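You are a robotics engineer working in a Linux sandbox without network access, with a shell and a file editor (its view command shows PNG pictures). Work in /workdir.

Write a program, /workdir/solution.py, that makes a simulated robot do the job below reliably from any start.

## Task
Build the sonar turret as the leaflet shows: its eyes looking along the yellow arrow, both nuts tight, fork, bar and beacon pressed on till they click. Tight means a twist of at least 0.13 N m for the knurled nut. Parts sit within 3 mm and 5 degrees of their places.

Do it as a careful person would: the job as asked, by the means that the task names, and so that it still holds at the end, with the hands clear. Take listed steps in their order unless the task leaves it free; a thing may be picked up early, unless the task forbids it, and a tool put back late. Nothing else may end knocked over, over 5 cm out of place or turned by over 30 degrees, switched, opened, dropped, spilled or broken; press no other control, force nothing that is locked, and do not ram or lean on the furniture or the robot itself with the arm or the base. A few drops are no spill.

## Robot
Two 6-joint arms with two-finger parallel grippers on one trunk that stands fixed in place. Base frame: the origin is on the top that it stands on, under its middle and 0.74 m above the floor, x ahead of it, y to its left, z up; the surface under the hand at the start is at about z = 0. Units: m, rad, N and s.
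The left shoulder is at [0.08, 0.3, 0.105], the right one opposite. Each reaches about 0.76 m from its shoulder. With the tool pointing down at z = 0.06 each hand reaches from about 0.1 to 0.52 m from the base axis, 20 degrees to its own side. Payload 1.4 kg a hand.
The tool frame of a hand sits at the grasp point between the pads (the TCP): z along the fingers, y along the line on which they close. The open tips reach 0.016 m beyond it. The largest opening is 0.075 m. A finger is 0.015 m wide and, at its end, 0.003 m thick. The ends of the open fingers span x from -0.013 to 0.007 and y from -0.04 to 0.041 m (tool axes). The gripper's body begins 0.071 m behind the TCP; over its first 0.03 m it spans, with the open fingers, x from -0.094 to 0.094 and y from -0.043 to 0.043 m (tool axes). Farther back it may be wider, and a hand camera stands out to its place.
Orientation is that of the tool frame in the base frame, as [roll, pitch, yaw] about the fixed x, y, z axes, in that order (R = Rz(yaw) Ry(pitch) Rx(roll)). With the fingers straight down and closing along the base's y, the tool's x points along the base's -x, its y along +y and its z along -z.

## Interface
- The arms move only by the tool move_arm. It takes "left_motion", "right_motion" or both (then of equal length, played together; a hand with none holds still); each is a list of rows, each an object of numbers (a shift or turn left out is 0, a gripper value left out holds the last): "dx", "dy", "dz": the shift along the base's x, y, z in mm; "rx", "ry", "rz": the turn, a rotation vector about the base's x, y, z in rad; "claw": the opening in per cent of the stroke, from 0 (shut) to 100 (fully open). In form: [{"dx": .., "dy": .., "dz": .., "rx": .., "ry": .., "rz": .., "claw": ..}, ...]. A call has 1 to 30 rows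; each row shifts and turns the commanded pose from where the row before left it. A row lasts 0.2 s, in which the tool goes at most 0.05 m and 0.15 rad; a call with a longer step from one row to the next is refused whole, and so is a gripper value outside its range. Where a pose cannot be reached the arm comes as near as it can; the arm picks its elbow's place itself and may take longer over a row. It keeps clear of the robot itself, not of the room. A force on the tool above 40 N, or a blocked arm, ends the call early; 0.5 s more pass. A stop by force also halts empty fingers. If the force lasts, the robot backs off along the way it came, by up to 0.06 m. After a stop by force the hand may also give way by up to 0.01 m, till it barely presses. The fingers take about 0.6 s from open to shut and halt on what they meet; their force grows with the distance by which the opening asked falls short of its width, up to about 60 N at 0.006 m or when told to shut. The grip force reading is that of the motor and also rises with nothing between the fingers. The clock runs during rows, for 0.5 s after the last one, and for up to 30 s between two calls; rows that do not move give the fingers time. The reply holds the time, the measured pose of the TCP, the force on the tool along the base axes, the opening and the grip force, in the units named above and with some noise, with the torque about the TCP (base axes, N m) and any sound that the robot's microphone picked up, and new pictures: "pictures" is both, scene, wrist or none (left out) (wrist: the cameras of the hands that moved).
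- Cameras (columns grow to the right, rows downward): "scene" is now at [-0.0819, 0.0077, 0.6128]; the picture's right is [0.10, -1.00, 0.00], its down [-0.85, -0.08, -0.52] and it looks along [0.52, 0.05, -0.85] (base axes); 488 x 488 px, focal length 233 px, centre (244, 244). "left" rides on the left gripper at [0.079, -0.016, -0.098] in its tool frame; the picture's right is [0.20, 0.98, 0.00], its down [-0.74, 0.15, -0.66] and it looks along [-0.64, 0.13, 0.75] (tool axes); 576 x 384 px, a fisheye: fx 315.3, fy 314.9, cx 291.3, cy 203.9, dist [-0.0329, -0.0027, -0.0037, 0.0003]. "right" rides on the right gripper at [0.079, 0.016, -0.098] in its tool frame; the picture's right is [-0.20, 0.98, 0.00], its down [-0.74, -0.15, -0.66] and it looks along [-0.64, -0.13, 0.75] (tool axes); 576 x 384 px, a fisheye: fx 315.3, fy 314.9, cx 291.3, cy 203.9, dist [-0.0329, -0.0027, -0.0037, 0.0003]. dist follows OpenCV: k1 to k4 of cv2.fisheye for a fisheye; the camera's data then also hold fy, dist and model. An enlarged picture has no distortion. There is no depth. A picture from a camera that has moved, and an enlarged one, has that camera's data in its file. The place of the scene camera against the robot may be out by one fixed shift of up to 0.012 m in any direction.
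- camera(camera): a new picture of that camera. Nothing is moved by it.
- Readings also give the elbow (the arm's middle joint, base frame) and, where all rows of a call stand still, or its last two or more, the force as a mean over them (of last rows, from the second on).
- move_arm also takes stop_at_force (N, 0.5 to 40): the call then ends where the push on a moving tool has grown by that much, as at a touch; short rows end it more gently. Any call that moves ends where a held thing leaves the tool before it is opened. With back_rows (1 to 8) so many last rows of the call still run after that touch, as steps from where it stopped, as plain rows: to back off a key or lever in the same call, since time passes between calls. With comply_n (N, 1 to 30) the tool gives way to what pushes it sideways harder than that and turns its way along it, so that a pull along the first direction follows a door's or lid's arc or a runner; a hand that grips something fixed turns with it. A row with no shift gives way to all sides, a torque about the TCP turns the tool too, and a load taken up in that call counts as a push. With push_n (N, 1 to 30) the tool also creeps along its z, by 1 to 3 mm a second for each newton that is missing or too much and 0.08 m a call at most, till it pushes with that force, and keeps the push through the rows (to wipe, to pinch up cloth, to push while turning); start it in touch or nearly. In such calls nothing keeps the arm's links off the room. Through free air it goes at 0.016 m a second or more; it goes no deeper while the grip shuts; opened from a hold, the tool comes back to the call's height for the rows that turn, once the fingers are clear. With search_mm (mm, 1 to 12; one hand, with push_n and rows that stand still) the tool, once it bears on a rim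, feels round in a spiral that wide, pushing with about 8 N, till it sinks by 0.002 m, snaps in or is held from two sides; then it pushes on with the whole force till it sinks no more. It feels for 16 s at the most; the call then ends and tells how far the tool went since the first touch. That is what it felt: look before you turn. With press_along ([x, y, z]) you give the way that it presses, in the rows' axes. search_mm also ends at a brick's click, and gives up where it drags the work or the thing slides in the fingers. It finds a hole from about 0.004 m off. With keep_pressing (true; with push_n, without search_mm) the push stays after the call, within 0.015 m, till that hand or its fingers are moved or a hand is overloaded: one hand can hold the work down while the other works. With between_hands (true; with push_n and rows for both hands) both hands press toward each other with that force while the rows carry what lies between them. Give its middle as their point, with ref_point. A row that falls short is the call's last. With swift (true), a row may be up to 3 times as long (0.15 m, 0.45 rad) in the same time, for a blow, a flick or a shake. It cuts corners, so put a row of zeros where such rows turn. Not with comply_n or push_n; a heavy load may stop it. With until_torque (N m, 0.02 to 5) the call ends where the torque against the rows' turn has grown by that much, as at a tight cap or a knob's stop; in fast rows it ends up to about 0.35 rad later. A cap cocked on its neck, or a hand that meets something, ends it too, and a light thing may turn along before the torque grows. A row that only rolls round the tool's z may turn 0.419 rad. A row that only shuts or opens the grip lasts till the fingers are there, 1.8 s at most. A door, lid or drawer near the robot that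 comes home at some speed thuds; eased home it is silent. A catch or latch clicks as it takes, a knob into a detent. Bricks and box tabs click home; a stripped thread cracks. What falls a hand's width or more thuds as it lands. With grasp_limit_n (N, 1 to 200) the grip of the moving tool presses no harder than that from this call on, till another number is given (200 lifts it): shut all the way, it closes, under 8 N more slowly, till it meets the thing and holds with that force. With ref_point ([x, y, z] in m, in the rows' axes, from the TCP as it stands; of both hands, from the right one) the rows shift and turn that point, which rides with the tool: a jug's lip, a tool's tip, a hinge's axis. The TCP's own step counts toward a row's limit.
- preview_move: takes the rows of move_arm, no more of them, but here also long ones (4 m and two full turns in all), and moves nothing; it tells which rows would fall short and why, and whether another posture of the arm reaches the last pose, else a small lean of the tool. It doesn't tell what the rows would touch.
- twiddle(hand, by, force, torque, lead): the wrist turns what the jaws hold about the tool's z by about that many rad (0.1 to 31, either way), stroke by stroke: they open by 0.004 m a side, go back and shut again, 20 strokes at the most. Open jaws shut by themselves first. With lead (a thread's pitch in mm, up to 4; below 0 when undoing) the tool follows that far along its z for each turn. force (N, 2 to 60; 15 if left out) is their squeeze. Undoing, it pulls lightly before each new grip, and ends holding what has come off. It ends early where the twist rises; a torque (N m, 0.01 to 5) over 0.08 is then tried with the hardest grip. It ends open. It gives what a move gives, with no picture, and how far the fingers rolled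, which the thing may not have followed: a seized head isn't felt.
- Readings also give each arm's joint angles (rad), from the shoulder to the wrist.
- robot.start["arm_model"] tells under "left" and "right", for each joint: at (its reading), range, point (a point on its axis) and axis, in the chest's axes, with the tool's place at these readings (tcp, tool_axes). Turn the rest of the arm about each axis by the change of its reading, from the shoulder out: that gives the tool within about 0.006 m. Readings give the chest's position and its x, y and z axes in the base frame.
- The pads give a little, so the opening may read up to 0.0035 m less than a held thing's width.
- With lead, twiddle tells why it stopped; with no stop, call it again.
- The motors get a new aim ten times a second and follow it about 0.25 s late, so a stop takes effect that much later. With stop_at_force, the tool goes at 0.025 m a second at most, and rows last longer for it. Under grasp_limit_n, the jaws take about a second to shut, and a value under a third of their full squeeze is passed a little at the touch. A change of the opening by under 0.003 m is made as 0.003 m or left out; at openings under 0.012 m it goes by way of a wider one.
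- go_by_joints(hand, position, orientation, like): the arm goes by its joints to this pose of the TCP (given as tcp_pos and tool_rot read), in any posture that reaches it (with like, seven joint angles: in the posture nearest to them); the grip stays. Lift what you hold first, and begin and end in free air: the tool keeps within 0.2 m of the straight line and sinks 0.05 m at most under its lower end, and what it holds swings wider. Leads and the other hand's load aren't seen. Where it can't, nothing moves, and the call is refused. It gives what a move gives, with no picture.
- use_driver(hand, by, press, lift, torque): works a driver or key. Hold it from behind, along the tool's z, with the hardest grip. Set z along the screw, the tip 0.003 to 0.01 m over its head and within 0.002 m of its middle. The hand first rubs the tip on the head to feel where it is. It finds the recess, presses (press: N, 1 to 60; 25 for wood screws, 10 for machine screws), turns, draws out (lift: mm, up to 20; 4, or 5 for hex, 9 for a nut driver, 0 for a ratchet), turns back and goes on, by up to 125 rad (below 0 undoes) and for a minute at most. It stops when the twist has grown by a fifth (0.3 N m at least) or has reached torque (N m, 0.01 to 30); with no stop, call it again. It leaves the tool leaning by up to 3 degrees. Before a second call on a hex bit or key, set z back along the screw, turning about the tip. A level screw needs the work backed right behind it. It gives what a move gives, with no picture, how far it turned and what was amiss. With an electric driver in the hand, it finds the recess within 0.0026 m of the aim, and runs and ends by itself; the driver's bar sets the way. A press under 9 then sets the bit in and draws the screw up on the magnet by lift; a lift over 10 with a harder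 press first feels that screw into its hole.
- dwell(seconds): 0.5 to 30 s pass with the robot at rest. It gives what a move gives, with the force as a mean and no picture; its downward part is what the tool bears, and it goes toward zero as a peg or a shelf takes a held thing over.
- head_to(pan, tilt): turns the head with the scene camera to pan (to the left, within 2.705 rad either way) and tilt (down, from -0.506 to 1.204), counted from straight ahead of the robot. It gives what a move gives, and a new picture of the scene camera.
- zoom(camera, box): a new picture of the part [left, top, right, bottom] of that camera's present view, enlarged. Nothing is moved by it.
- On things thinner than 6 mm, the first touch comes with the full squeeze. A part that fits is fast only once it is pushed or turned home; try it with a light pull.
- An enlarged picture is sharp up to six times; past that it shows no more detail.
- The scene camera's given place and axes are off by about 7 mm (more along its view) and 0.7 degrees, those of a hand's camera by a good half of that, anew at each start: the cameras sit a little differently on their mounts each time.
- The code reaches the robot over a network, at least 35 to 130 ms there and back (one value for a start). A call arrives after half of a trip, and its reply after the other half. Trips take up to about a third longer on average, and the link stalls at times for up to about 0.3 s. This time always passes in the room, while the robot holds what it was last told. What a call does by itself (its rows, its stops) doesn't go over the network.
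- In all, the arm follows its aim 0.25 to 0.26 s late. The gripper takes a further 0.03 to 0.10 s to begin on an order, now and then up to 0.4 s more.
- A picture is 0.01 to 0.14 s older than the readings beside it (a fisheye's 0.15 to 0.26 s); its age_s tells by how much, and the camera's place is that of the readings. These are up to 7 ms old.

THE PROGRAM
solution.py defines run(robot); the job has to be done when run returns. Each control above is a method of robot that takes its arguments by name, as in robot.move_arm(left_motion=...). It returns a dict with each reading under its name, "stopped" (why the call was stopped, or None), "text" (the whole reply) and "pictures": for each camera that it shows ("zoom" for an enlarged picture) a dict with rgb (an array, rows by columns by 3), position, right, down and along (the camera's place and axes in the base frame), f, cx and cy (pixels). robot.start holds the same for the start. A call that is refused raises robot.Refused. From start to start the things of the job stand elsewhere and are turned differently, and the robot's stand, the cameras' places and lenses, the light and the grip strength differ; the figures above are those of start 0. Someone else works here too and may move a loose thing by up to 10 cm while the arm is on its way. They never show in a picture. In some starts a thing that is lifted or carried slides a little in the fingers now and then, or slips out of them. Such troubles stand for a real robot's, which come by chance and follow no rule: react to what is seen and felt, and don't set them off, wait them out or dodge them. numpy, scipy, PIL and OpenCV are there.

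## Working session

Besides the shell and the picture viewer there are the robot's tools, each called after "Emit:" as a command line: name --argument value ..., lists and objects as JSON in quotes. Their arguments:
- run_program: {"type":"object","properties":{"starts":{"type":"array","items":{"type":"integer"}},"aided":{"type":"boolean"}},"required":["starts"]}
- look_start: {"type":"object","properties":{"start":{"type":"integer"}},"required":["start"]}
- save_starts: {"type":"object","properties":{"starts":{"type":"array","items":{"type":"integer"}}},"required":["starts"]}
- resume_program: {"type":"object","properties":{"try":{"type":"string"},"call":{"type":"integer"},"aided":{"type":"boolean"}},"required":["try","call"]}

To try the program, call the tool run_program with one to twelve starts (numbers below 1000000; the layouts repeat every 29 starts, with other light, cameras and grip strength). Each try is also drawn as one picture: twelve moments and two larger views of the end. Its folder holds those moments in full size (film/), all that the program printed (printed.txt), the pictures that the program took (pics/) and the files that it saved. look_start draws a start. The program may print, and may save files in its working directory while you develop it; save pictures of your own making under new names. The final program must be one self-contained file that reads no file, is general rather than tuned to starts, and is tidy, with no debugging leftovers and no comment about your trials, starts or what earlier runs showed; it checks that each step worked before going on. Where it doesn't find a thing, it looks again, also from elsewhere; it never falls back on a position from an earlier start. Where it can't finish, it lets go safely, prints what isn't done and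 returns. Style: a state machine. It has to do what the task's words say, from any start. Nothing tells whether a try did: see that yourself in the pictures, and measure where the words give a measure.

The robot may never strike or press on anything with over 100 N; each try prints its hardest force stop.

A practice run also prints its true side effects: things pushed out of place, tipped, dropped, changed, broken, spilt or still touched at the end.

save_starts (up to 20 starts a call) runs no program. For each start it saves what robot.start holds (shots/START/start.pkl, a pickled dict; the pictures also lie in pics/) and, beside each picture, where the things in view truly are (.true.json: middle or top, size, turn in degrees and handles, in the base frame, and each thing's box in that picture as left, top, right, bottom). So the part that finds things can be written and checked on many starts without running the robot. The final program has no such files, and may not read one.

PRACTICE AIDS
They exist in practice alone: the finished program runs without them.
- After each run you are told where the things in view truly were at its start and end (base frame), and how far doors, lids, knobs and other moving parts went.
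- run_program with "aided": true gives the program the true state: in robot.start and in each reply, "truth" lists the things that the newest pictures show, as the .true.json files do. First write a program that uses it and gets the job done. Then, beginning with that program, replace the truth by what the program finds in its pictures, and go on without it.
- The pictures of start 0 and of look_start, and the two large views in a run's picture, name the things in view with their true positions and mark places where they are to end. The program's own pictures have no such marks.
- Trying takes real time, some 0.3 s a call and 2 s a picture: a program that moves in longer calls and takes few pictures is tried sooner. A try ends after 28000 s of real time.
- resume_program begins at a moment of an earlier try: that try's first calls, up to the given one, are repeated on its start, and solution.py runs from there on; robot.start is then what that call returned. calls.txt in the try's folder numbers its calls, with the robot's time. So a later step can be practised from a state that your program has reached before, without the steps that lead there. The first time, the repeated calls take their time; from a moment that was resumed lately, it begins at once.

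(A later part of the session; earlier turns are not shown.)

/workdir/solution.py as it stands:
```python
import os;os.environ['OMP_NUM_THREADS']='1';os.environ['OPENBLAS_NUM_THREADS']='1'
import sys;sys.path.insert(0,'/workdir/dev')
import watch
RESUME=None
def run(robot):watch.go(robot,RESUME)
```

Emit:
run_program --starts '[0,4]'

```text
start 0: the program ran to its end; ended at 475 s after 305 calls; force stops 0; side effects: none; picture: runs/045_start0/film.png
truly, at the start (base frame, m): turret foot middle [0.309, 0.108, 0.041], turned -135.0 degrees; blue pan servo middle [0.407, 0.284, 0.034], turned -52.0 degrees; clamp plate middle [0.458, 0.186, 0.025], turned -135.0 degrees; sonar sensor middle [0.219, 0.067, 0.019], turned 166.0 degrees; knurled nut middle [0.53, 0.24, 0.017], turned 31.0 degrees; knurled nut middle [0.447, 0.11, 0.017], turned 5.0 degrees; sensor fork middle [0.277, 0.212, 0.016], turned -152.0 degrees; top bar middle [0.267, -0.132, 0.019], turned -144.0 degrees; red beacon middle [0.198, 0.228, 0.009], turned -177.0 degrees; turret parts board middle [0.341, 0.077, 0.013], turned -135.0 degrees; leaflet middle [0.504, -0.087, 0.133], turned -135.0 degrees; teal club t-shirt middle [0.695, 0.439, 0.043], its own corners (two of the hem, then the upper outer ends) [[0.779, 0.532, 0.009], [0.692, 0.413, 0.002], [0.69, 0.582, 0.003], [0.797, 0.453, 0.001]], the middle of its top edge [0.583, 0.367, 0.011], 13% lying open
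truly, at the end (base frame, m): turret foot middle [0.318, 0.372, 0.03], turned -135.0 degrees; blue pan servo middle [0.325, 0.38, 0.038], turned -135.0 degrees; clamp plate middle [0.325, 0.38, 0.046], turned -135.0 degrees; sonar sensor middle [0.219, 0.068, 0.019], turned 169.0 degrees; knurled nut middle [0.296, 0.351, 0.054], turned 9.0 degrees; knurled nut middle [0.353, 0.408, 0.059], turned 77.0 degrees; sensor fork middle [0.277, 0.212, 0.016], turned -152.0 degrees; top bar middle [0.267, -0.132, 0.019], turned -144.0 degrees; red beacon middle [0.198, 0.228, 0.009], turned -177.0 degrees; leaflet middle [0.504, -0.087, 0.133], turned -135.0 degrees; turret parts board middle [0.341, 0.077, 0.013], turned -135.0 degrees
the first nut withstood 0.31 N m
fasten: there is no room to turn the second nut
fasten: there is no room to turn the second nut
fasten: there is no room to turn the second nut
fasten: there is no room to turn the second nut
fasten: there is no room to turn the second nut
fasten: there is no room to turn the second nut
fasten: there is no room to turn the second nut
fasten: there is no room to turn the second nut
fasten: there is no room to turn the second nut
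Not done: the second nut, the fork, the sensor, the bar, the beacon.

start 4: the program ran to its end; ended at 184 s after 148 calls; force stops 0; side effects: none; picture: runs/045_start4/film.png
truly, at the start (base frame, m): turret foot middle [0.249, 0.181, 0.037], turned -50.0 degrees; blue pan servo middle [0.281, -0.011, 0.034], turned 44.0 degrees; clamp plate middle [0.456, 0.177, 0.025], turned -135.0 degrees; sonar sensor middle [0.294, 0.245, 0.008], turned -74.0 degrees; knurled nut middle [0.461, 0.252, 0.017], turned 111.0 degrees; sensor fork middle [0.109, -0.039, 0.018], turned -27.0 degrees; top bar middle [0.305, -0.115, 0.019], turned 45.0 degrees; red beacon middle [0.181, -0.168, 0.009], turned 46.0 degrees; turret parts board middle [0.338, 0.068, 0.013], turned -135.0 degrees; leaflet middle [0.501, -0.096, 0.133], turned -135.0 degrees; teal club t-shirt middle [0.695, 0.439, 0.043], its own corners (two of the hem, then the upper outer ends) [[0.779, 0.532, 0.009], [0.692, 0.413, 0.002], [0.69, 0.582, 0.003], [0.797, 0.453, 0.001]], the middle of its top edge [0.583, 0.367, 0.011], 13% lying open
truly, at the end (base frame, m): turret foot middle [0.352, 0.373, 0.03], turned 44.0 degrees; blue pan servo middle [0.345, 0.366, 0.038], turned 44.0 degrees; clamp plate middle [0.346, 0.366, 0.046], turned -136.0 degrees; sonar sensor middle [0.294, 0.245, 0.008], turned -74.0 degrees; knurled nut middle [0.374, 0.394, 0.059], turned -154.0 degrees; knurled nut middle [0.461, 0.252, 0.017], turned 111.0 degrees; sensor fork middle [0.109, -0.039, 0.018], turned -27.0 degrees; top bar middle [0.305, -0.114, 0.019], turned 45.0 degrees; red beacon middle [0.181, -0.168, 0.009], turned 46.0 degrees; leaflet middle [0.501, -0.096, 0.133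], turned -135.0 degrees; turret parts board middle [0.338, 0.068, 0.013], turned -135.0 degrees
fasten: there is no room to turn the first nut
fasten: there is no room to turn the first nut
fasten: there is no room to turn the first nut
fasten: there is no room to turn the first nut
fasten: there is no room to turn the first nut
fasten: there is no room to turn the first nut
fasten: there is no room to turn the first nut
fasten: there is no room to turn the first nut
fasten: there is no room to turn the first nut
Not done: the first nut, the second nut, the fork, the sensor, the bar, the beacon.
```

```bash
cd /workdir; wc -l dev/p*.py dev/watch.py solution.py
```

```text
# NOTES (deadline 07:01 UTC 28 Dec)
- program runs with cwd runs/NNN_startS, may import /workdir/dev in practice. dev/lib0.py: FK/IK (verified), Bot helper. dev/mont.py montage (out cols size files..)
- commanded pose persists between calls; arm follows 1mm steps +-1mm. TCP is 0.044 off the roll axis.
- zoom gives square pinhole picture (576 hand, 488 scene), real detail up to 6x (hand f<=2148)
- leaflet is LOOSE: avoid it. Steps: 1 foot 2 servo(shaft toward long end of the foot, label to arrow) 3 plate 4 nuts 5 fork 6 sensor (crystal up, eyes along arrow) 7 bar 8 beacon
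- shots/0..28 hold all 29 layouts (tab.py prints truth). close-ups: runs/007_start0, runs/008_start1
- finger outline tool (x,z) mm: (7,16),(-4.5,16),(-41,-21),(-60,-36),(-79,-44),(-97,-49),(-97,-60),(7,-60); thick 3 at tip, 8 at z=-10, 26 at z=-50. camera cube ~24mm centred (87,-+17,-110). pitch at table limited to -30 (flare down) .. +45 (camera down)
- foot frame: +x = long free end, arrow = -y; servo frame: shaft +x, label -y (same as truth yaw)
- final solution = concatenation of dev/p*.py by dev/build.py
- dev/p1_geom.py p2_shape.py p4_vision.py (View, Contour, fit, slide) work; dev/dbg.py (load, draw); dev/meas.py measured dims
foot {'h': 10.19, 'b': 1.62, 'px': -10.08, 'ax': -0.01, 'aw': 11.23, 'ay0': 23.96, 'ay1': 39.03, 'sx': 60.24, 'sy': 0.18, 's0': 1.31, 's1': 8.85, 'ox': 23.67, 'oy': 13.6, 'ix': 20.83, 'iy': 10.72, 'ph': 32.12, 'pd': 40.16, 'pr': 5.99, 'pz': 41.0, 'sr': 2.5, 'c': 1.0, 'top': 56.24, 'cw': 0.98} [0.77, 0.85, 0.79, 0.79]
servo {'h': 36.67, 'b': 1.38, 'lx': 15.01, 'l0': 6.76, 'l1': 18.76, 'hx': 23.98, 'hy': 4.99, 'hr': 2.04, 'fx': 27.0, 'fy': 9.45, 'f0': 26.32, 'f1': 28.71, 'sx': 9.98, 'br': 6.9, 'bh': 38.98, 'sr': 2.96, 'c': 0.88, 'top': 46.14} [0.9, 0.84, 0.89, 0.87]
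plate {'oy': 17.81, 'ix': 20.89, 'iy': 10.74, 'h': 4.1, 'hx': 40.14, 'hr': 3.17} [0.95, 0.65, 0.41, 0.66]
nut {'h': 7.88, 'r2': 9.47, 'hr': 2.84} [0.67, 0.64, 0.66, 0.63]
bar {'y': 8.06, 'h': 8.0, 'b': 0.64, 'hx': 26.31, 'hr': 2.34, 'bx': 7.52, 'by': 7.49, 'top': 16.12, 's': 4.24, 's2': 3.27} [0.91, 0.88, 0.61]
beacon {'pr': 3.03, 'c': 0.69, 'z0': 5.59, 'z1': 11.62, 'r0': 8.49, 'r1': 8.25, 'z2': 23.85, 'r2': 6.53, 'z3': 28.26, 'r3': 2.85, 'z4': 30.42, 'top': 30.85} [0.9, 0.91, 0.9]
fork {'hr': 7.01, 'hc': 0.36, 'z0': 9.68, 'z1': 13.79, 'br': 3.18, 'by': 7.84, 'b': 0.93, 'x0': 20.47, 'x1': 23.67, 'x2': 28.94, 'uy': 5.89, 'z2': 41.8, 'px': 26.17, 'pr': 1.96, 'c': 0.91, 'top': 47.34, 'sl': 1.03} [0.86, 0.37, 0.55, 0.77, 0.82, 0.76]
sensor {'t': 0.73, 'h': 27.09, 'kx': 10.96, 'ky': 2.56, 'k0': 8.36, 'k1': 17.14, 'qx': 4.99, 'qy': 2.68, 'q0': 21.29, 'q1': 24.33, 'cx': 11.42, 'cz': 13.02, 'cr': 7.96, 'cl': 12.67, 'mr': 6.59} [0.87, 0.91, 0.62, 0.67, 0.91, 0.9, 0.87, 0.7, 0.79]
    94 dev/p1_geom.py
   125 dev/p2_shape.py
    92 dev/p3_parts.py
   202 dev/p4_vision.py
    55 dev/p5_kin.py
   224 dev/p6_find.py
    97 dev/p7_belief.py
   227 dev/p8_robot.py
   291 dev/p9_plan.py
   255 dev/pa_bench.py
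   232 dev/pb_hands.py
   281 dev/pc_job.py
     9 dev/plot.py
    54 dev/watch.py
     5 solution.py
  2243 total
```

```bash
cd /workdir; cat dev/pb_hands.py
```

```text
from pa_bench import *


# ---------------------------------------------------------------- the joints of the turret

Push = collections.namedtuple('Push', 'spot opening yaws')

# Ways to feel for an opening: amplitudes along x and y (mm) and about z (degrees), their periods (rows)
# and phases (turns), and the heights over the entry at which the search begins and ends (mm).
Sweep = collections.namedtuple('Sweep', 'amplitudes periods phases heights force')
CIRCLING = Sweep((5, 5, 0), (6, 6, 9), (0.25, 0, 0), (2, -4), 2)
WEAVING = Sweep((3, 5, 1), (13, 5, 8), (0, 0, 0), (0.5, -3.5), 1)
AIMS = ((0, 0), (0.8, 0), (-0.8, 0), (0, 0.8), (0, -0.8), (0.4, 0))


class Joint:
    """Where a part belongs: at the seat, in the frame of its base. Coming from above, it meets the base at
    the height entry and is let go at the height release. Marks are the parts by which the seat is seen."""

    def __init__(self, title, part, base, seat, entry, release, marks, fastening=None, push=None, sweep=CIRCLING):
        self.title, self.part, self.base, self.marks, self.grips = title, part, base, marks, GRIPS[part.name]
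        self.home = self.seat = shift(seat * MM)
        self.entry, self.release = entry * MM, release * MM
        self.fastening, self.push, self.sweep = fastening, push, sweep
        self.done, self.mishaps, self.shunned = False, 0, []

    @property
    def up(self):
        return self.base.pose[:3, 2]

    def place(self, height=0.0):
        return self.base.pose @ shift(height * Z) @ self.seat

    def tool(self, height, x=0.0, y=0.0, yaw=0.0):
        """The pose of the hand that holds the part over its seat, off by x, y (mm) and yaw (degrees)."""
        off = shift(at(x, y) * MM + height * Z) @ self.seat @ turn(yaw * DEG * Z)
        return self.base.pose @ off @ inv(self.part.local)

    def offset(self):
        """How far the part is from its seat, in the base's axes."""
        T = inv(self.base.pose) @ self.part.pose
        if self.part.kind.is_round:
            return np.r_[T[:3, 3] - self.seat[:3, 3], swing(Z, T[:3, 2])]
        return min((difference(T, seat) for seat in self.grips.variants(self.seat)), key=lambda e: norm(e[3:]))

    def within(self, height):
        """Whether the part stands straight over its seat, lower than the height."""
        e = self.offset()
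        return e[2] < height and norm(e[:2]) < 3 * MM and norm(e[3:]) < 6 * DEG


def leaflet(foot, servo, plate, first_nut, second_nut, fork, sensor, bar, beacon):
    """The joints in the order in which they are made."""
    along, across, any_way = (90, 270), (0, 180), range(0, 360, 30)
    nuts = [Joint(title, nut, foot, at(POCKET_X + s * STUD_SPAN, 0, 45), 11.2, 4.7, [foot, plate], 'screw')
            for title, nut, s in (('the first nut', first_nut, 1), ('the second nut', second_nut, -1))]
    return [Joint('the servo', servo, foot, at(POCKET_X, 0, 12.3), 19.7, 1, [foot],
                  push=Push(at(-7, 0, 36.6), 2, any_way)),
            Joint('the plate', plate, foot, at(POCKET_X, 0, 41), 15.2, 1, [servo, foot],
                  push=Push(at(0, 0, 4), 26, across)),
            *nuts,
            Joint('the fork', fork, foot, at(0, 0, 51.5), 6.9, 1, [foot, servo], 'snap',
                  Push(at(0, 0, 13.8), 10, along)),
            Joint('the sensor', sensor, fork, at(0, 0, 13.8), 28, 17, [servo, fork],
                  push=Push(at(0, 0, 27), 14, along), sweep=WEAVING),
            Joint('the bar', bar, fork, at(0, 0, 41.8), 5.6, 1, [sensor, fork], 'snap',
                  Push(at(0, 0, 8), 26, along)),
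            Joint('the beacon', beacon, bar, at(0, 0, 10.4), 5.6, 1, [fork, bar], 'snap',
                  Push(at(0, 0, 30.8), 2, any_way))]


# ---------------------------------------------------------------- what the hands do

NUT_GRIP, NUT_WIDTH, NUT_HEIGHT = 50, 19.5 * MM, 22 * MM
SNUG, TIGHT = 0.14, 0.22


class Hands(Bench):
    def take(self, arm, part, tool, width):
        """From over a part, takes it with the tool at the pose, and lifts it."""
        hold, up = inv(part.pose) @ tool, way_up(tool)
        arm.glide(shifted(tool, up * 0.012), 2 * MM, 0.02, 2)
        if not self.look(arm, [part])[0]:
            raise Trouble(f'the {part.name} is no longer seen between the fingers')
        arm.glide(shifted(part.pose @ hold, up * 0.006), 1.5 * MM, 8 * MM, 1)
        arm.glide(part.pose @ hold, 1 * MM, 8 * MM, 2)
        arm.shut(GRIPS[part.name].force, width)
        axes = np.kron(np.eye(2), arm.pose[:3, :3])
        part.attach(arm)
        part.loosen(axes @ spreads((0.7, 2, 0.7), (3, 3, 3)) @ axes.T)
        self.belief.measure(arm, part, arm.pose @ inv(hold), axes @ spreads((5, 0.4, 5), (1.5, 10, 1.5)) @ axes.T)
        self.rise(arm, self.space(), 0.02)

    def let_go(self, arm, part, base, T, doubt):
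        """Eases off, opens and rises; the part is then believed to be at T."""
        arm.press(arm.pose)
        part.put(base, T, doubt)
        arm.open(arm.width + 8 * MM)
        self.rise(arm, self.space(), 0.02)

    def set_down(self, arm, part, tool, resting):
        self.approach(arm, self.space(), tool, 0.02)
        arm.glide(shifted(tool, 7 * MM * Z), 2 * MM, 0.012, 1)
        arm.press(shifted(tool, -3 * MM * Z))
        self.let_go(arm, part, self.room, resting, spreads((4, 4, 1), (3, 3, 8)))

    def put_away(self, arm, part):
        """Lays a part down on a free spot as it hangs, and gives it up for lost."""
        space = self.space()
        low = apply(arm.pose, self.load(arm))[:, 2].min()
        spots = free_spots(space.terrain, part.shape.radius + 0.012, [arm], 4)
        tools = np.array([turn(yaw * Z, spot) @ shifted(arm.pose, spot + 4 * MM * Z - (*part.middle[:2], low))
                          for spot in spots for yaw in np.arange(-3, 4) * 30 * DEG]).reshape(-1, 4, 4)
        costs = space.costs(arm, tools, arm.width, GAP / 2) if len(tools) else [np.inf]
        if np.isinf(min(costs)):
            raise Trouble(f'there is no place to lay the {part.name} down')
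        self.set_down(arm, part, tools[np.argmin(costs)], tools[np.argmin(costs)] @ part.local)

    def inspect(self, arm, joint):
        """Looks at a part and its seat. Tells whether the part was seen."""
        view = self.picture(arm, [joint.part, joint.marks[-1]], 3 * MM)
        if not any([self.sight(arm, view, mark) for mark in joint.marks]):
            if not self.sight(arm, self.picture(arm, [self.foot], 0.02), self.foot, spreads(8, 6)):
                self.foot.parent = None
                raise Trouble('the foot is not where it was')
        return self.sight(arm, view, joint.part)

    def wiggle(self, arm, joint, sweep, heights, aim=(0, 0), size=1.0, rows=27):
        """Sinks the held part from one height to another while it sways about the aim."""
        count = np.arange(rows)[:, None]
        fade = np.minimum(1, np.minimum((count + 1) / 2, (rows - 1 - count) / 3))
        sways = size * fade * sweep.amplitudes * np.sin(2 * np.pi * (count / sweep.periods + sweep.phases))
        poses = [joint.tool(height, *(sway + (*aim, 0))) for height, sway in zip(np.linspace(*heights, rows), sways)]
        arm.trace(poses, -sweep.force * np.linspace(0, 1, rows)[:, None] ** 2 * joint.up, joint.part.pose[:3, 3])

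    def offer(self, arm, joint):
        """Feels the held part into its opening, and lowers it to where it is let go."""
        for aim in AIMS:
            arm.glide(joint.tool(joint.entry + 9 * MM), 2 * MM, 8 * MM, 1)
            if not self.inspect(arm, joint):
                raise Trouble(f'{joint.title} is not seen in the fingers')
            arm.glide(joint.tool(joint.entry + 4 * MM, *aim), 0.7 * MM, 8 * MM, 2)
            self.wiggle(arm, joint, joint.sweep, joint.entry + np.array(joint.sweep.heights) * MM, aim)
            self.inspect(arm, joint)
            if joint.within(joint.entry - 2.5 * MM):
                for size in (0.3, 0.7):
                    if not joint.within(joint.release + 1.5 * MM):
                        self.wiggle(arm, joint, joint.sweep, (joint.offset()[2], joint.release), size=size, rows=12)
                if joint.within(joint.release + 3 * MM):
                    return
            arm.press(joint.tool(joint.entry + 9 * MM))
            arm.command = arm.read_pose
        raise Trouble(f'{joint.title} does not go in')

    def push(self, arm, joint, forces):
        """Presses a part toward its seat with the fingertips, harder and harder until it snaps.
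        The wrist stands right over the spot, where it does not give way."""
        part, (spot, opening, yaws), space = joint.part, joint.push, self.space()
        tools = []
        for yaw, pitch in grid(yaws, range(-20, 21, 5)) * DEG:
            corner = FINGER[0, 1 if pitch > 0 else 2] if pitch and not part.kind.is_round else FINGER[0, 1:3].mean()
            R = rot(yaw * Z) @ DOWN @ rot(-pitch * Y)
            tools.append(pose(R, (spot - R @ at(corner, 0, FINGER[0, 0])) * MM))
        poses = part.pose @ np.array(tools)
        costs = space.costs(arm, shifted(poses, 4 * MM * joint.up), opening * MM, 0, 0.015)
        for i in np.flatnonzero(np.isfinite(costs)):
            J = jacobian(arm.skeleton(arm.posture(poses[i])), apply(part.pose, spot * MM))
            costs[i] += 40 * norm(joint.up @ J[:3, 3:])
        if np.isinf(costs.min()):
            raise Trouble(f'{joint.title} cannot be pressed on')
        tool, snaps = tools[costs.argmin()], self.link.snaps
        self.approach(arm, space, part.pose @ tool, 0.015, opening * MM)
        if not self.inspect(arm, joint):
            raise Trouble(f'{joint.title} is not seen on its seat')
        target = part.pose @ tool
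        arm.glide(shifted(target, 4 * MM * joint.up), 1 * MM, 0.01)
        try:
            for force in forces:
                arm.press(target, -force * joint.up, apply(part.pose, spot * MM), 5 * MM)
                if self.link.snaps > snaps:
                    break
                if norm(difference(arm.pose, target)[:3]) > 9 * MM:
                    raise Trouble(f'the fingers slid off {joint.title}')
        finally:
            arm.press(shifted(target, 3 * MM * joint.up), pace=0.01)
        self.rise(arm, space, 0.02)
        return self.link.snaps > snaps

    def screw(self, arm, joint):
        """Turns a nut down stroke by stroke until it withstands the twist. Gives the twist (N m).
        The twist is read halfway through a stroke, where the wrist tells it best."""
        upright = joint.base.pose @ shift(joint.home[:3, 3] + NUT_HEIGHT * Z) @ pose(DOWN)
        spin, space = -arm.posture(upright)[5], self.space([joint.part])

        def tools(*angles, lift=0.0):
            axis = joint.base.pose @ shift(joint.home[:3, 3] + (NUT_HEIGHT + lift) * Z) @ pose(DOWN)
            return np.array([axis @ turn((spin + angle) * Z) @ shift(-1.1 * MM * X) for angle in angles])

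        def twist(start, end):
            poses = tools(*np.linspace(start, end, int(abs(end - start) / 0.13) + 2)[1:])
            reply = arm.trace(poses, [-2 * joint.up] * len(poses), joint.part.middle)
            return reply[arm.side + '_ft_torque'] @ joint.up

        angles = np.arange(-18, 19) / 10
        blocked = angles[np.isinf(space.costs(arm, tools(*angles, lift=4 * MM), NUT_WIDTH, 4 * MM, 0.015))]
        first = max(blocked[blocked <= 0], default=-1.9) + 0.1
        last = min(blocked[blocked >= 0], default=1.9) - 0.1
        if first > -0.3 or last < 0.5:
            raise Trouble(f'there is no room to turn {joint.title}')
        self.approach(arm, self.space(), tools(first)[0], 0.015, NUT_WIDTH + 9 * MM)
        for _ in range(int(70 / (last - first))):
            if not self.inspect(arm, joint):
                raise Trouble(f'{joint.title} is not seen on its stud')
            arm.glide(tools(first)[0], 1.2 * MM, 8 * MM, 2)
            arm.shut(NUT_GRIP, NUT_WIDTH)
            reached, twists = 0.0, [twist(first, 0.0)]
            while max(twists) > SNUG and len(twists) < 5:
                twists.append(twist(reached, reached + 0.12))
                reached += 0.12
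            tight = max(twists) > TIGHT and np.median(twists) > SNUG
            if not tight:
                twist(reached, last)
            arm.press(arm.pose)
            arm.open(NUT_WIDTH + 9 * MM)
            joint.part.loosen(spreads((0, 0, 0.5), 0))
            if tight:
                self.rise(arm, self.space(), 0.02)
                return max(twists)
            way_back = tools(*np.linspace(last, first, int((last - first) / 0.14) + 2), lift=4 * MM)
            arm.trace(way_back, np.zeros((len(way_back), 3)), ORIGIN)
            arm.command = arm.read_pose
        raise Trouble(f'{joint.title} does not get tight')
```

```bash
cd /workdir; cat dev/pc_job.py
```

```text
from pb_hands import *


# ---------------------------------------------------------------- where the turret is built

def site_costs(bench, terrain, sites):
    """How awkward it is to build the turret with its foot at each of a stack of level poses."""
    back = np.array([inv(site) for site in sites])
    costs = (norm(sites[:, :2, 3] - apply(bench.stand.pose, bench.left.base)[:2]) - 0.27) ** 2 / 0.06 ** 2
    costs += (np.maximum(apply(inv(bench.board), sites[:, :3, 3])[:, 1] + 0.01, 0) / 0.04) ** 2
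    for part in bench.parts[1:]:
        if part.known:
            points = apply(back, apply(part.pose, part.shape.vertices[::5]))[..., :2]
            gap = norm(np.maximum(np.abs(points) - bench.foot.shape.high[:2], 0)).min(1)
            costs += 3 * shortfall(gap, 0.045) ** 2 + shortfall(norm(points).min(1), 0.13) ** 2
    return costs


def free_sites(bench, terrain):
    """Poses in which the foot would stand level and free."""
    base = apply(bench.stand.pose, bench.left.base) * (1, 1, 0)
    sites = np.array([pose(rot(yaw * DEG * Z), base + rot(bearing * DEG * Z) @ X * reach * MM) for reach, bearing, yaw
                      in grid(range(215, 330, 12), np.arange(-90, 50, 2.5), range(0, 180, 15))])
    cells = terrain.cells(apply(sites, grid(np.linspace(-68, 68, 15), np.linspace(-40, 40, 9), (0,)) * MM))
    highest, lowest = (t.heights[cells[..., 0], cells[..., 1]] for t in (terrain.widened(9), terrain))
    free = (highest.max(1) - lowest.min(1) < MM) & (highest.max(1) < BOARD_TOP + MM)
    sites[:, 2, 3] = lowest.min(1) - bench.foot.shape.low[2]
    return sites[free & terrain.usable[cells[..., 0], cells[..., 1]].all(1)]


# ---------------------------------------------------------------- the state machine

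MOST_MISHAPS, MOST_PICKS = 8, 12


class Job(Hands):
    """Each state is a method that does one step and gives the next state, or None at the end."""

    def __init__(self, robot):
        super().__init__(robot)
        self.joints = leaflet(*self.parts)
        self.arm, self.calibrated, self.plan = self.left, [], None
        self.site_tries, self.picks, self.mishaps, self.searched = 0, 0, 0, False

    def run(self):
        state = self.wake
        while state:
            try:
                state = state()
            except Trouble as trouble:
                print(f'{state.__name__}: {trouble}')
                self.mishaps += 1
                if state == self.give_up or self.board is None:
                    break
                state = self.recover if self.mishaps <= MOST_MISHAPS else self.give_up
        undone = [joint.title for joint in self.joints if not joint.done]
        print('Not done: ' + ', '.join(undone) + '.' if undone else 'The turret is built.')

    @property
    def joint(self):
        return next((joint for joint in self.joints if not joint.done), None)

    @property
    def held(self):
        return next((part for part in self.parts if part.parent in self.arms), None)

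    def use(self, arm, mark):
        """Changes over to an arm; before its first work it is measured against the mark."""
        if arm is not self.arm:
            self.park(self.arm)
            self.arm = arm
        if arm not in self.calibrated:
            if not self.calibrate(arm, [mark]):
                mark.parent = None
                raise Trouble(f'the {arm.side} hand does not see the {mark.name}')
            self.calibrated.append(arm)

    def wake(self):
        """Takes the arms out of the view and finds the board and the parts."""
        self.left.follow([np.array([0, -0.3, -0.1, 1.4, 0, 0]), PARKED['left']])
        self.right.follow([PARKED['right']])
        self.survey(self.aim_head())
        return self.choose

    def choose(self):
        joint = self.joint
        if not joint:
            return self.finish
        if not self.foot.known:
            return self.search
        if not self.calibrated:
            return self.measure
        if self.held:
            return self.put_back if self.held is self.foot else self.deliver
        if joint.part.parent is joint.base:
            return self.fasten
        if not joint.part.known or not (self.searched or all(part.known for part in self.parts)):
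            return self.search
        return self.settle if joint is self.joints[0] and self.site_tries < 3 else self.fetch

    def measure(self):
        """Measures the left arm against the foot, and again if the foot was moved meanwhile."""
        before, view = self.foot.pose, None
        self.use(self.left, self.foot)
        self.park(self.left)
        view = self.overview()
        if colour_agreement(self.foot.kind, view, before, self.bodies([self.foot])) < 0.6:
            self.foot.parent, self.calibrated = None, []
            self.stand.loosen(spreads((25, 25, 0), (0, 0, 1)))
            raise Trouble('the foot was moved')
        return self.choose

    def search(self):
        """Looks for lost parts from above, then with the hands from near, starting where they were last."""
        sought = self.joint.part if self.foot.known else self.foot
        last = (sought if norm(sought.pose[:3, 3]) else self.foot).middle
        self.park(self.arm)
        self.survey(self.overview())
        spots = apply(self.board, grid(np.linspace(-0.33, 0.33, 7), np.linspace(-0.27, 0.1, 4), (0.01,)))
        for spot in sorted(spots, key=lambda spot: norm(spot - last)):
            lost = [part for part in self.parts if not part.parent]
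            if not lost or self.searched and sought.known:
                break
            space = self.space()
            for arm in self.arms if not self.held else [self.arm]:
                costs, postures = self.vantages(arm, space, spot, 0.12)
                if len(costs):
                    self.park(self.arms[arm is self.left])
                    self.arm = arm
                    self.travel(arm, space, postures[costs.argmin()])
                    self.look_round(arm, lost, spot)
                    break
        self.searched = True
        if not sought.known:
            self.mishaps += 2
            raise Trouble(f'the {sought.name} is nowhere to be seen')
        return self.choose

    def settle(self):
        """Moves the foot if it stands askew, too near to other parts or out of easy reach."""
        foot, grips, arm, space = self.foot, GRIPS['foot'], self.left, self.space([self.foot])
        self.site_tries += 1
        staying = site_costs(self, space.terrain, foot.pose[None])[0] + 10 * (foot.pose[2, 2] < np.cos(1.5 * DEG))
        sites = free_sites(self, space.terrain)
        costs = site_costs(self, space.terrain, sites) if len(sites) else []
        taking, tools = grips.rate(space, arm, foot.pose)
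        options = [(staying + taking.min() * 2 - 1.5, None, None)]
        for i, half_turn in itertools.product(np.argsort(costs)[:12], (0, np.pi)):
            site = sites[i] @ turn(half_turn * Z)
            total = costs[i] + taking + grips.table[2] + grips.rate(space, arm, site, GAP / 2)[0]
            options.append((total.min(), np.unravel_index(total.argmin(), total.shape), site))
        _, grip, site = min(options, key=lambda option: option[0])
        if site is None:
            self.site_tries = 3
            return self.choose
        self.use(arm, foot)
        if self.pick(arm, foot, grip, tools[grip]):
            self.look(arm, [foot])
            self.set_down(arm, foot, site @ inv(foot.local), site)
            self.identify(arm, foot)
        return self.choose

    def pick(self, arm, part, grip, tool):
        """Takes a part with the grip, unless it turns out to lie otherwise. Tells whether it did."""
        grips = GRIPS[part.name]
        width = grips.table[1][grip]
        self.approach(arm, self.space(), tool, opening=width + 2 * GAP)
        if not self.identify(arm, part):
            return False
        costs, tools = grips.rate(self.space([part]), arm, part.pose)
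        moved = difference(tools[grip], tool)
        if np.isinf(costs[grip]) or norm(moved[:3]) > 0.02 or norm(moved[3:]) > 20 * DEG:
            return False
        self.take(arm, part, tools[grip], width)
        return True

    def fetch(self):
        """Picks the next part up, so that it gets to its seat with the fewest changes of grip."""
        joint, space = self.joint, self.space([self.joint.part])
        self.picks += 1
        if self.picks > MOST_PICKS:
            print(f'{joint.title} cannot be brought into a fit grip')
            return self.give_up
        placing = joint.grips.rate(space, self.left, joint.place(joint.release), GAP / 2)[0]
        self.plan = Plan(joint.grips, space, {self.left: placing, self.right: placing + np.inf},
                         joint.part.pose, joint.shunned)
        cost, arm, grip, tool = self.plan.best()
        if np.isinf(cost):
            raise Trouble(f'there is no way to take {joint.title}')
        self.use(arm, joint.part)
        joint.shunned.append((arm, *grip))
        if self.pick(arm, joint.part, grip, tool):
            joint.shunned.clear()
        else:
            joint.shunned.pop()
        return self.choose

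    def deliver(self):
        """Carries the held part over its seat, or sets it down to be taken in a better grip."""
        joint, part, arm, space = self.joint, self.held, self.arm, self.space()
        if not self.look_in_hand(arm, part):
            return self.put_back
        seats = joint.grips.variants(joint.home)
        costs = space.costs(arm, joint.base.pose @ shifted(seats, joint.release * Z) @ inv(part.local),
                            arm.width, GAP / 2) + (0 if arm is self.left else np.inf)
        if np.isinf(costs.min()) and not self.plan.stops:
            self.plan.add_stops()
        cost, tool, resting = self.plan.set_down(arm, part.local, arm.width)
        if np.isinf(min(cost, costs.min())):
            return self.put_back
        if cost < costs.min():
            self.set_down(arm, part, tool, resting)
            self.identify(arm, part)
            return self.choose
        joint.seat = seats[costs.argmin()]
        self.approach(arm, space, joint.tool(joint.entry + 0.012), 0.0)
        self.look(arm, joint.marks)
        return self.insert

    def put_back(self):
        part = self.held
        self.put_away(self.arm, part)
        self.identify(self.arm, part)
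        return self.choose

    def insert(self):
        joint = self.joint
        self.offer(self.arm, joint)
        joint.seat = joint.home
        resting = joint.place(joint.release if joint.fastening else 0.0)
        self.let_go(self.arm, joint.part, joint.base, resting, spreads((1, 1, 2 + joint.release / MM / 3), 2))
        return self.fasten

    def fasten(self):
        """Checks that the part sits in its place, and presses or screws it home."""
        joint, arm = self.joint, self.arm
        if not self.inspect(arm, joint):
            joint.part.parent = None
            raise Trouble(f'{joint.title} did not stay on its seat')
        if not joint.within(joint.entry - 1.5 * MM) or abs(joint.offset()[5]) > 3.5 * DEG:
            joint.part.attach(self.room)
            raise Trouble(f'{joint.title} sits askew')
        if joint.fastening == 'screw':
            print(f'{joint.title} withstood {self.screw(arm, joint):.2f} N m')
        elif joint.fastening == 'snap':
            if not self.push(arm, joint, (9, 16, 21, 26, 31)):
                raise Trouble(f'{joint.title} did not click')
        elif not joint.within(2 * MM):
            self.push(arm, joint, (4, 8))
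            joint.part.loosen(spreads((0, 0, 5), 1))
            if not (self.inspect(arm, joint) and joint.within(2.5 * MM)):
                raise Trouble(f'{joint.title} does not go down')
        axes = np.kron(np.eye(2), joint.base.pose[:3, :3])
        joint.part.put(joint.base, joint.place(), axes @ spreads((0.5, 0.5, 0.3), (0.4, 0.4, 1.5)) @ axes.T)
        self.inspect(arm, joint)
        joint.done, self.picks, self.mishaps = True, 0, 0
        return self.choose

    def recover(self):
        """Gets the hand clear after a mishap, keeping what it still holds."""
        arm, part = self.arm, self.held
        arm.play([{}] * 2)
        if part and arm.width < 8 * MM:
            part.attach(self.room)
            part.parent = None
        if arm.gripping and not self.held:
            arm.open(arm.width + 10 * MM)
        self.rise(arm, self.space(), 0.02)
        return self.choose

    def give_up(self):
        if self.held:
            self.put_away(self.arm, self.held)
        return self.finish

    def finish(self):
        self.park(self.arm)


def run(robot):
    Job(robot).run()
```

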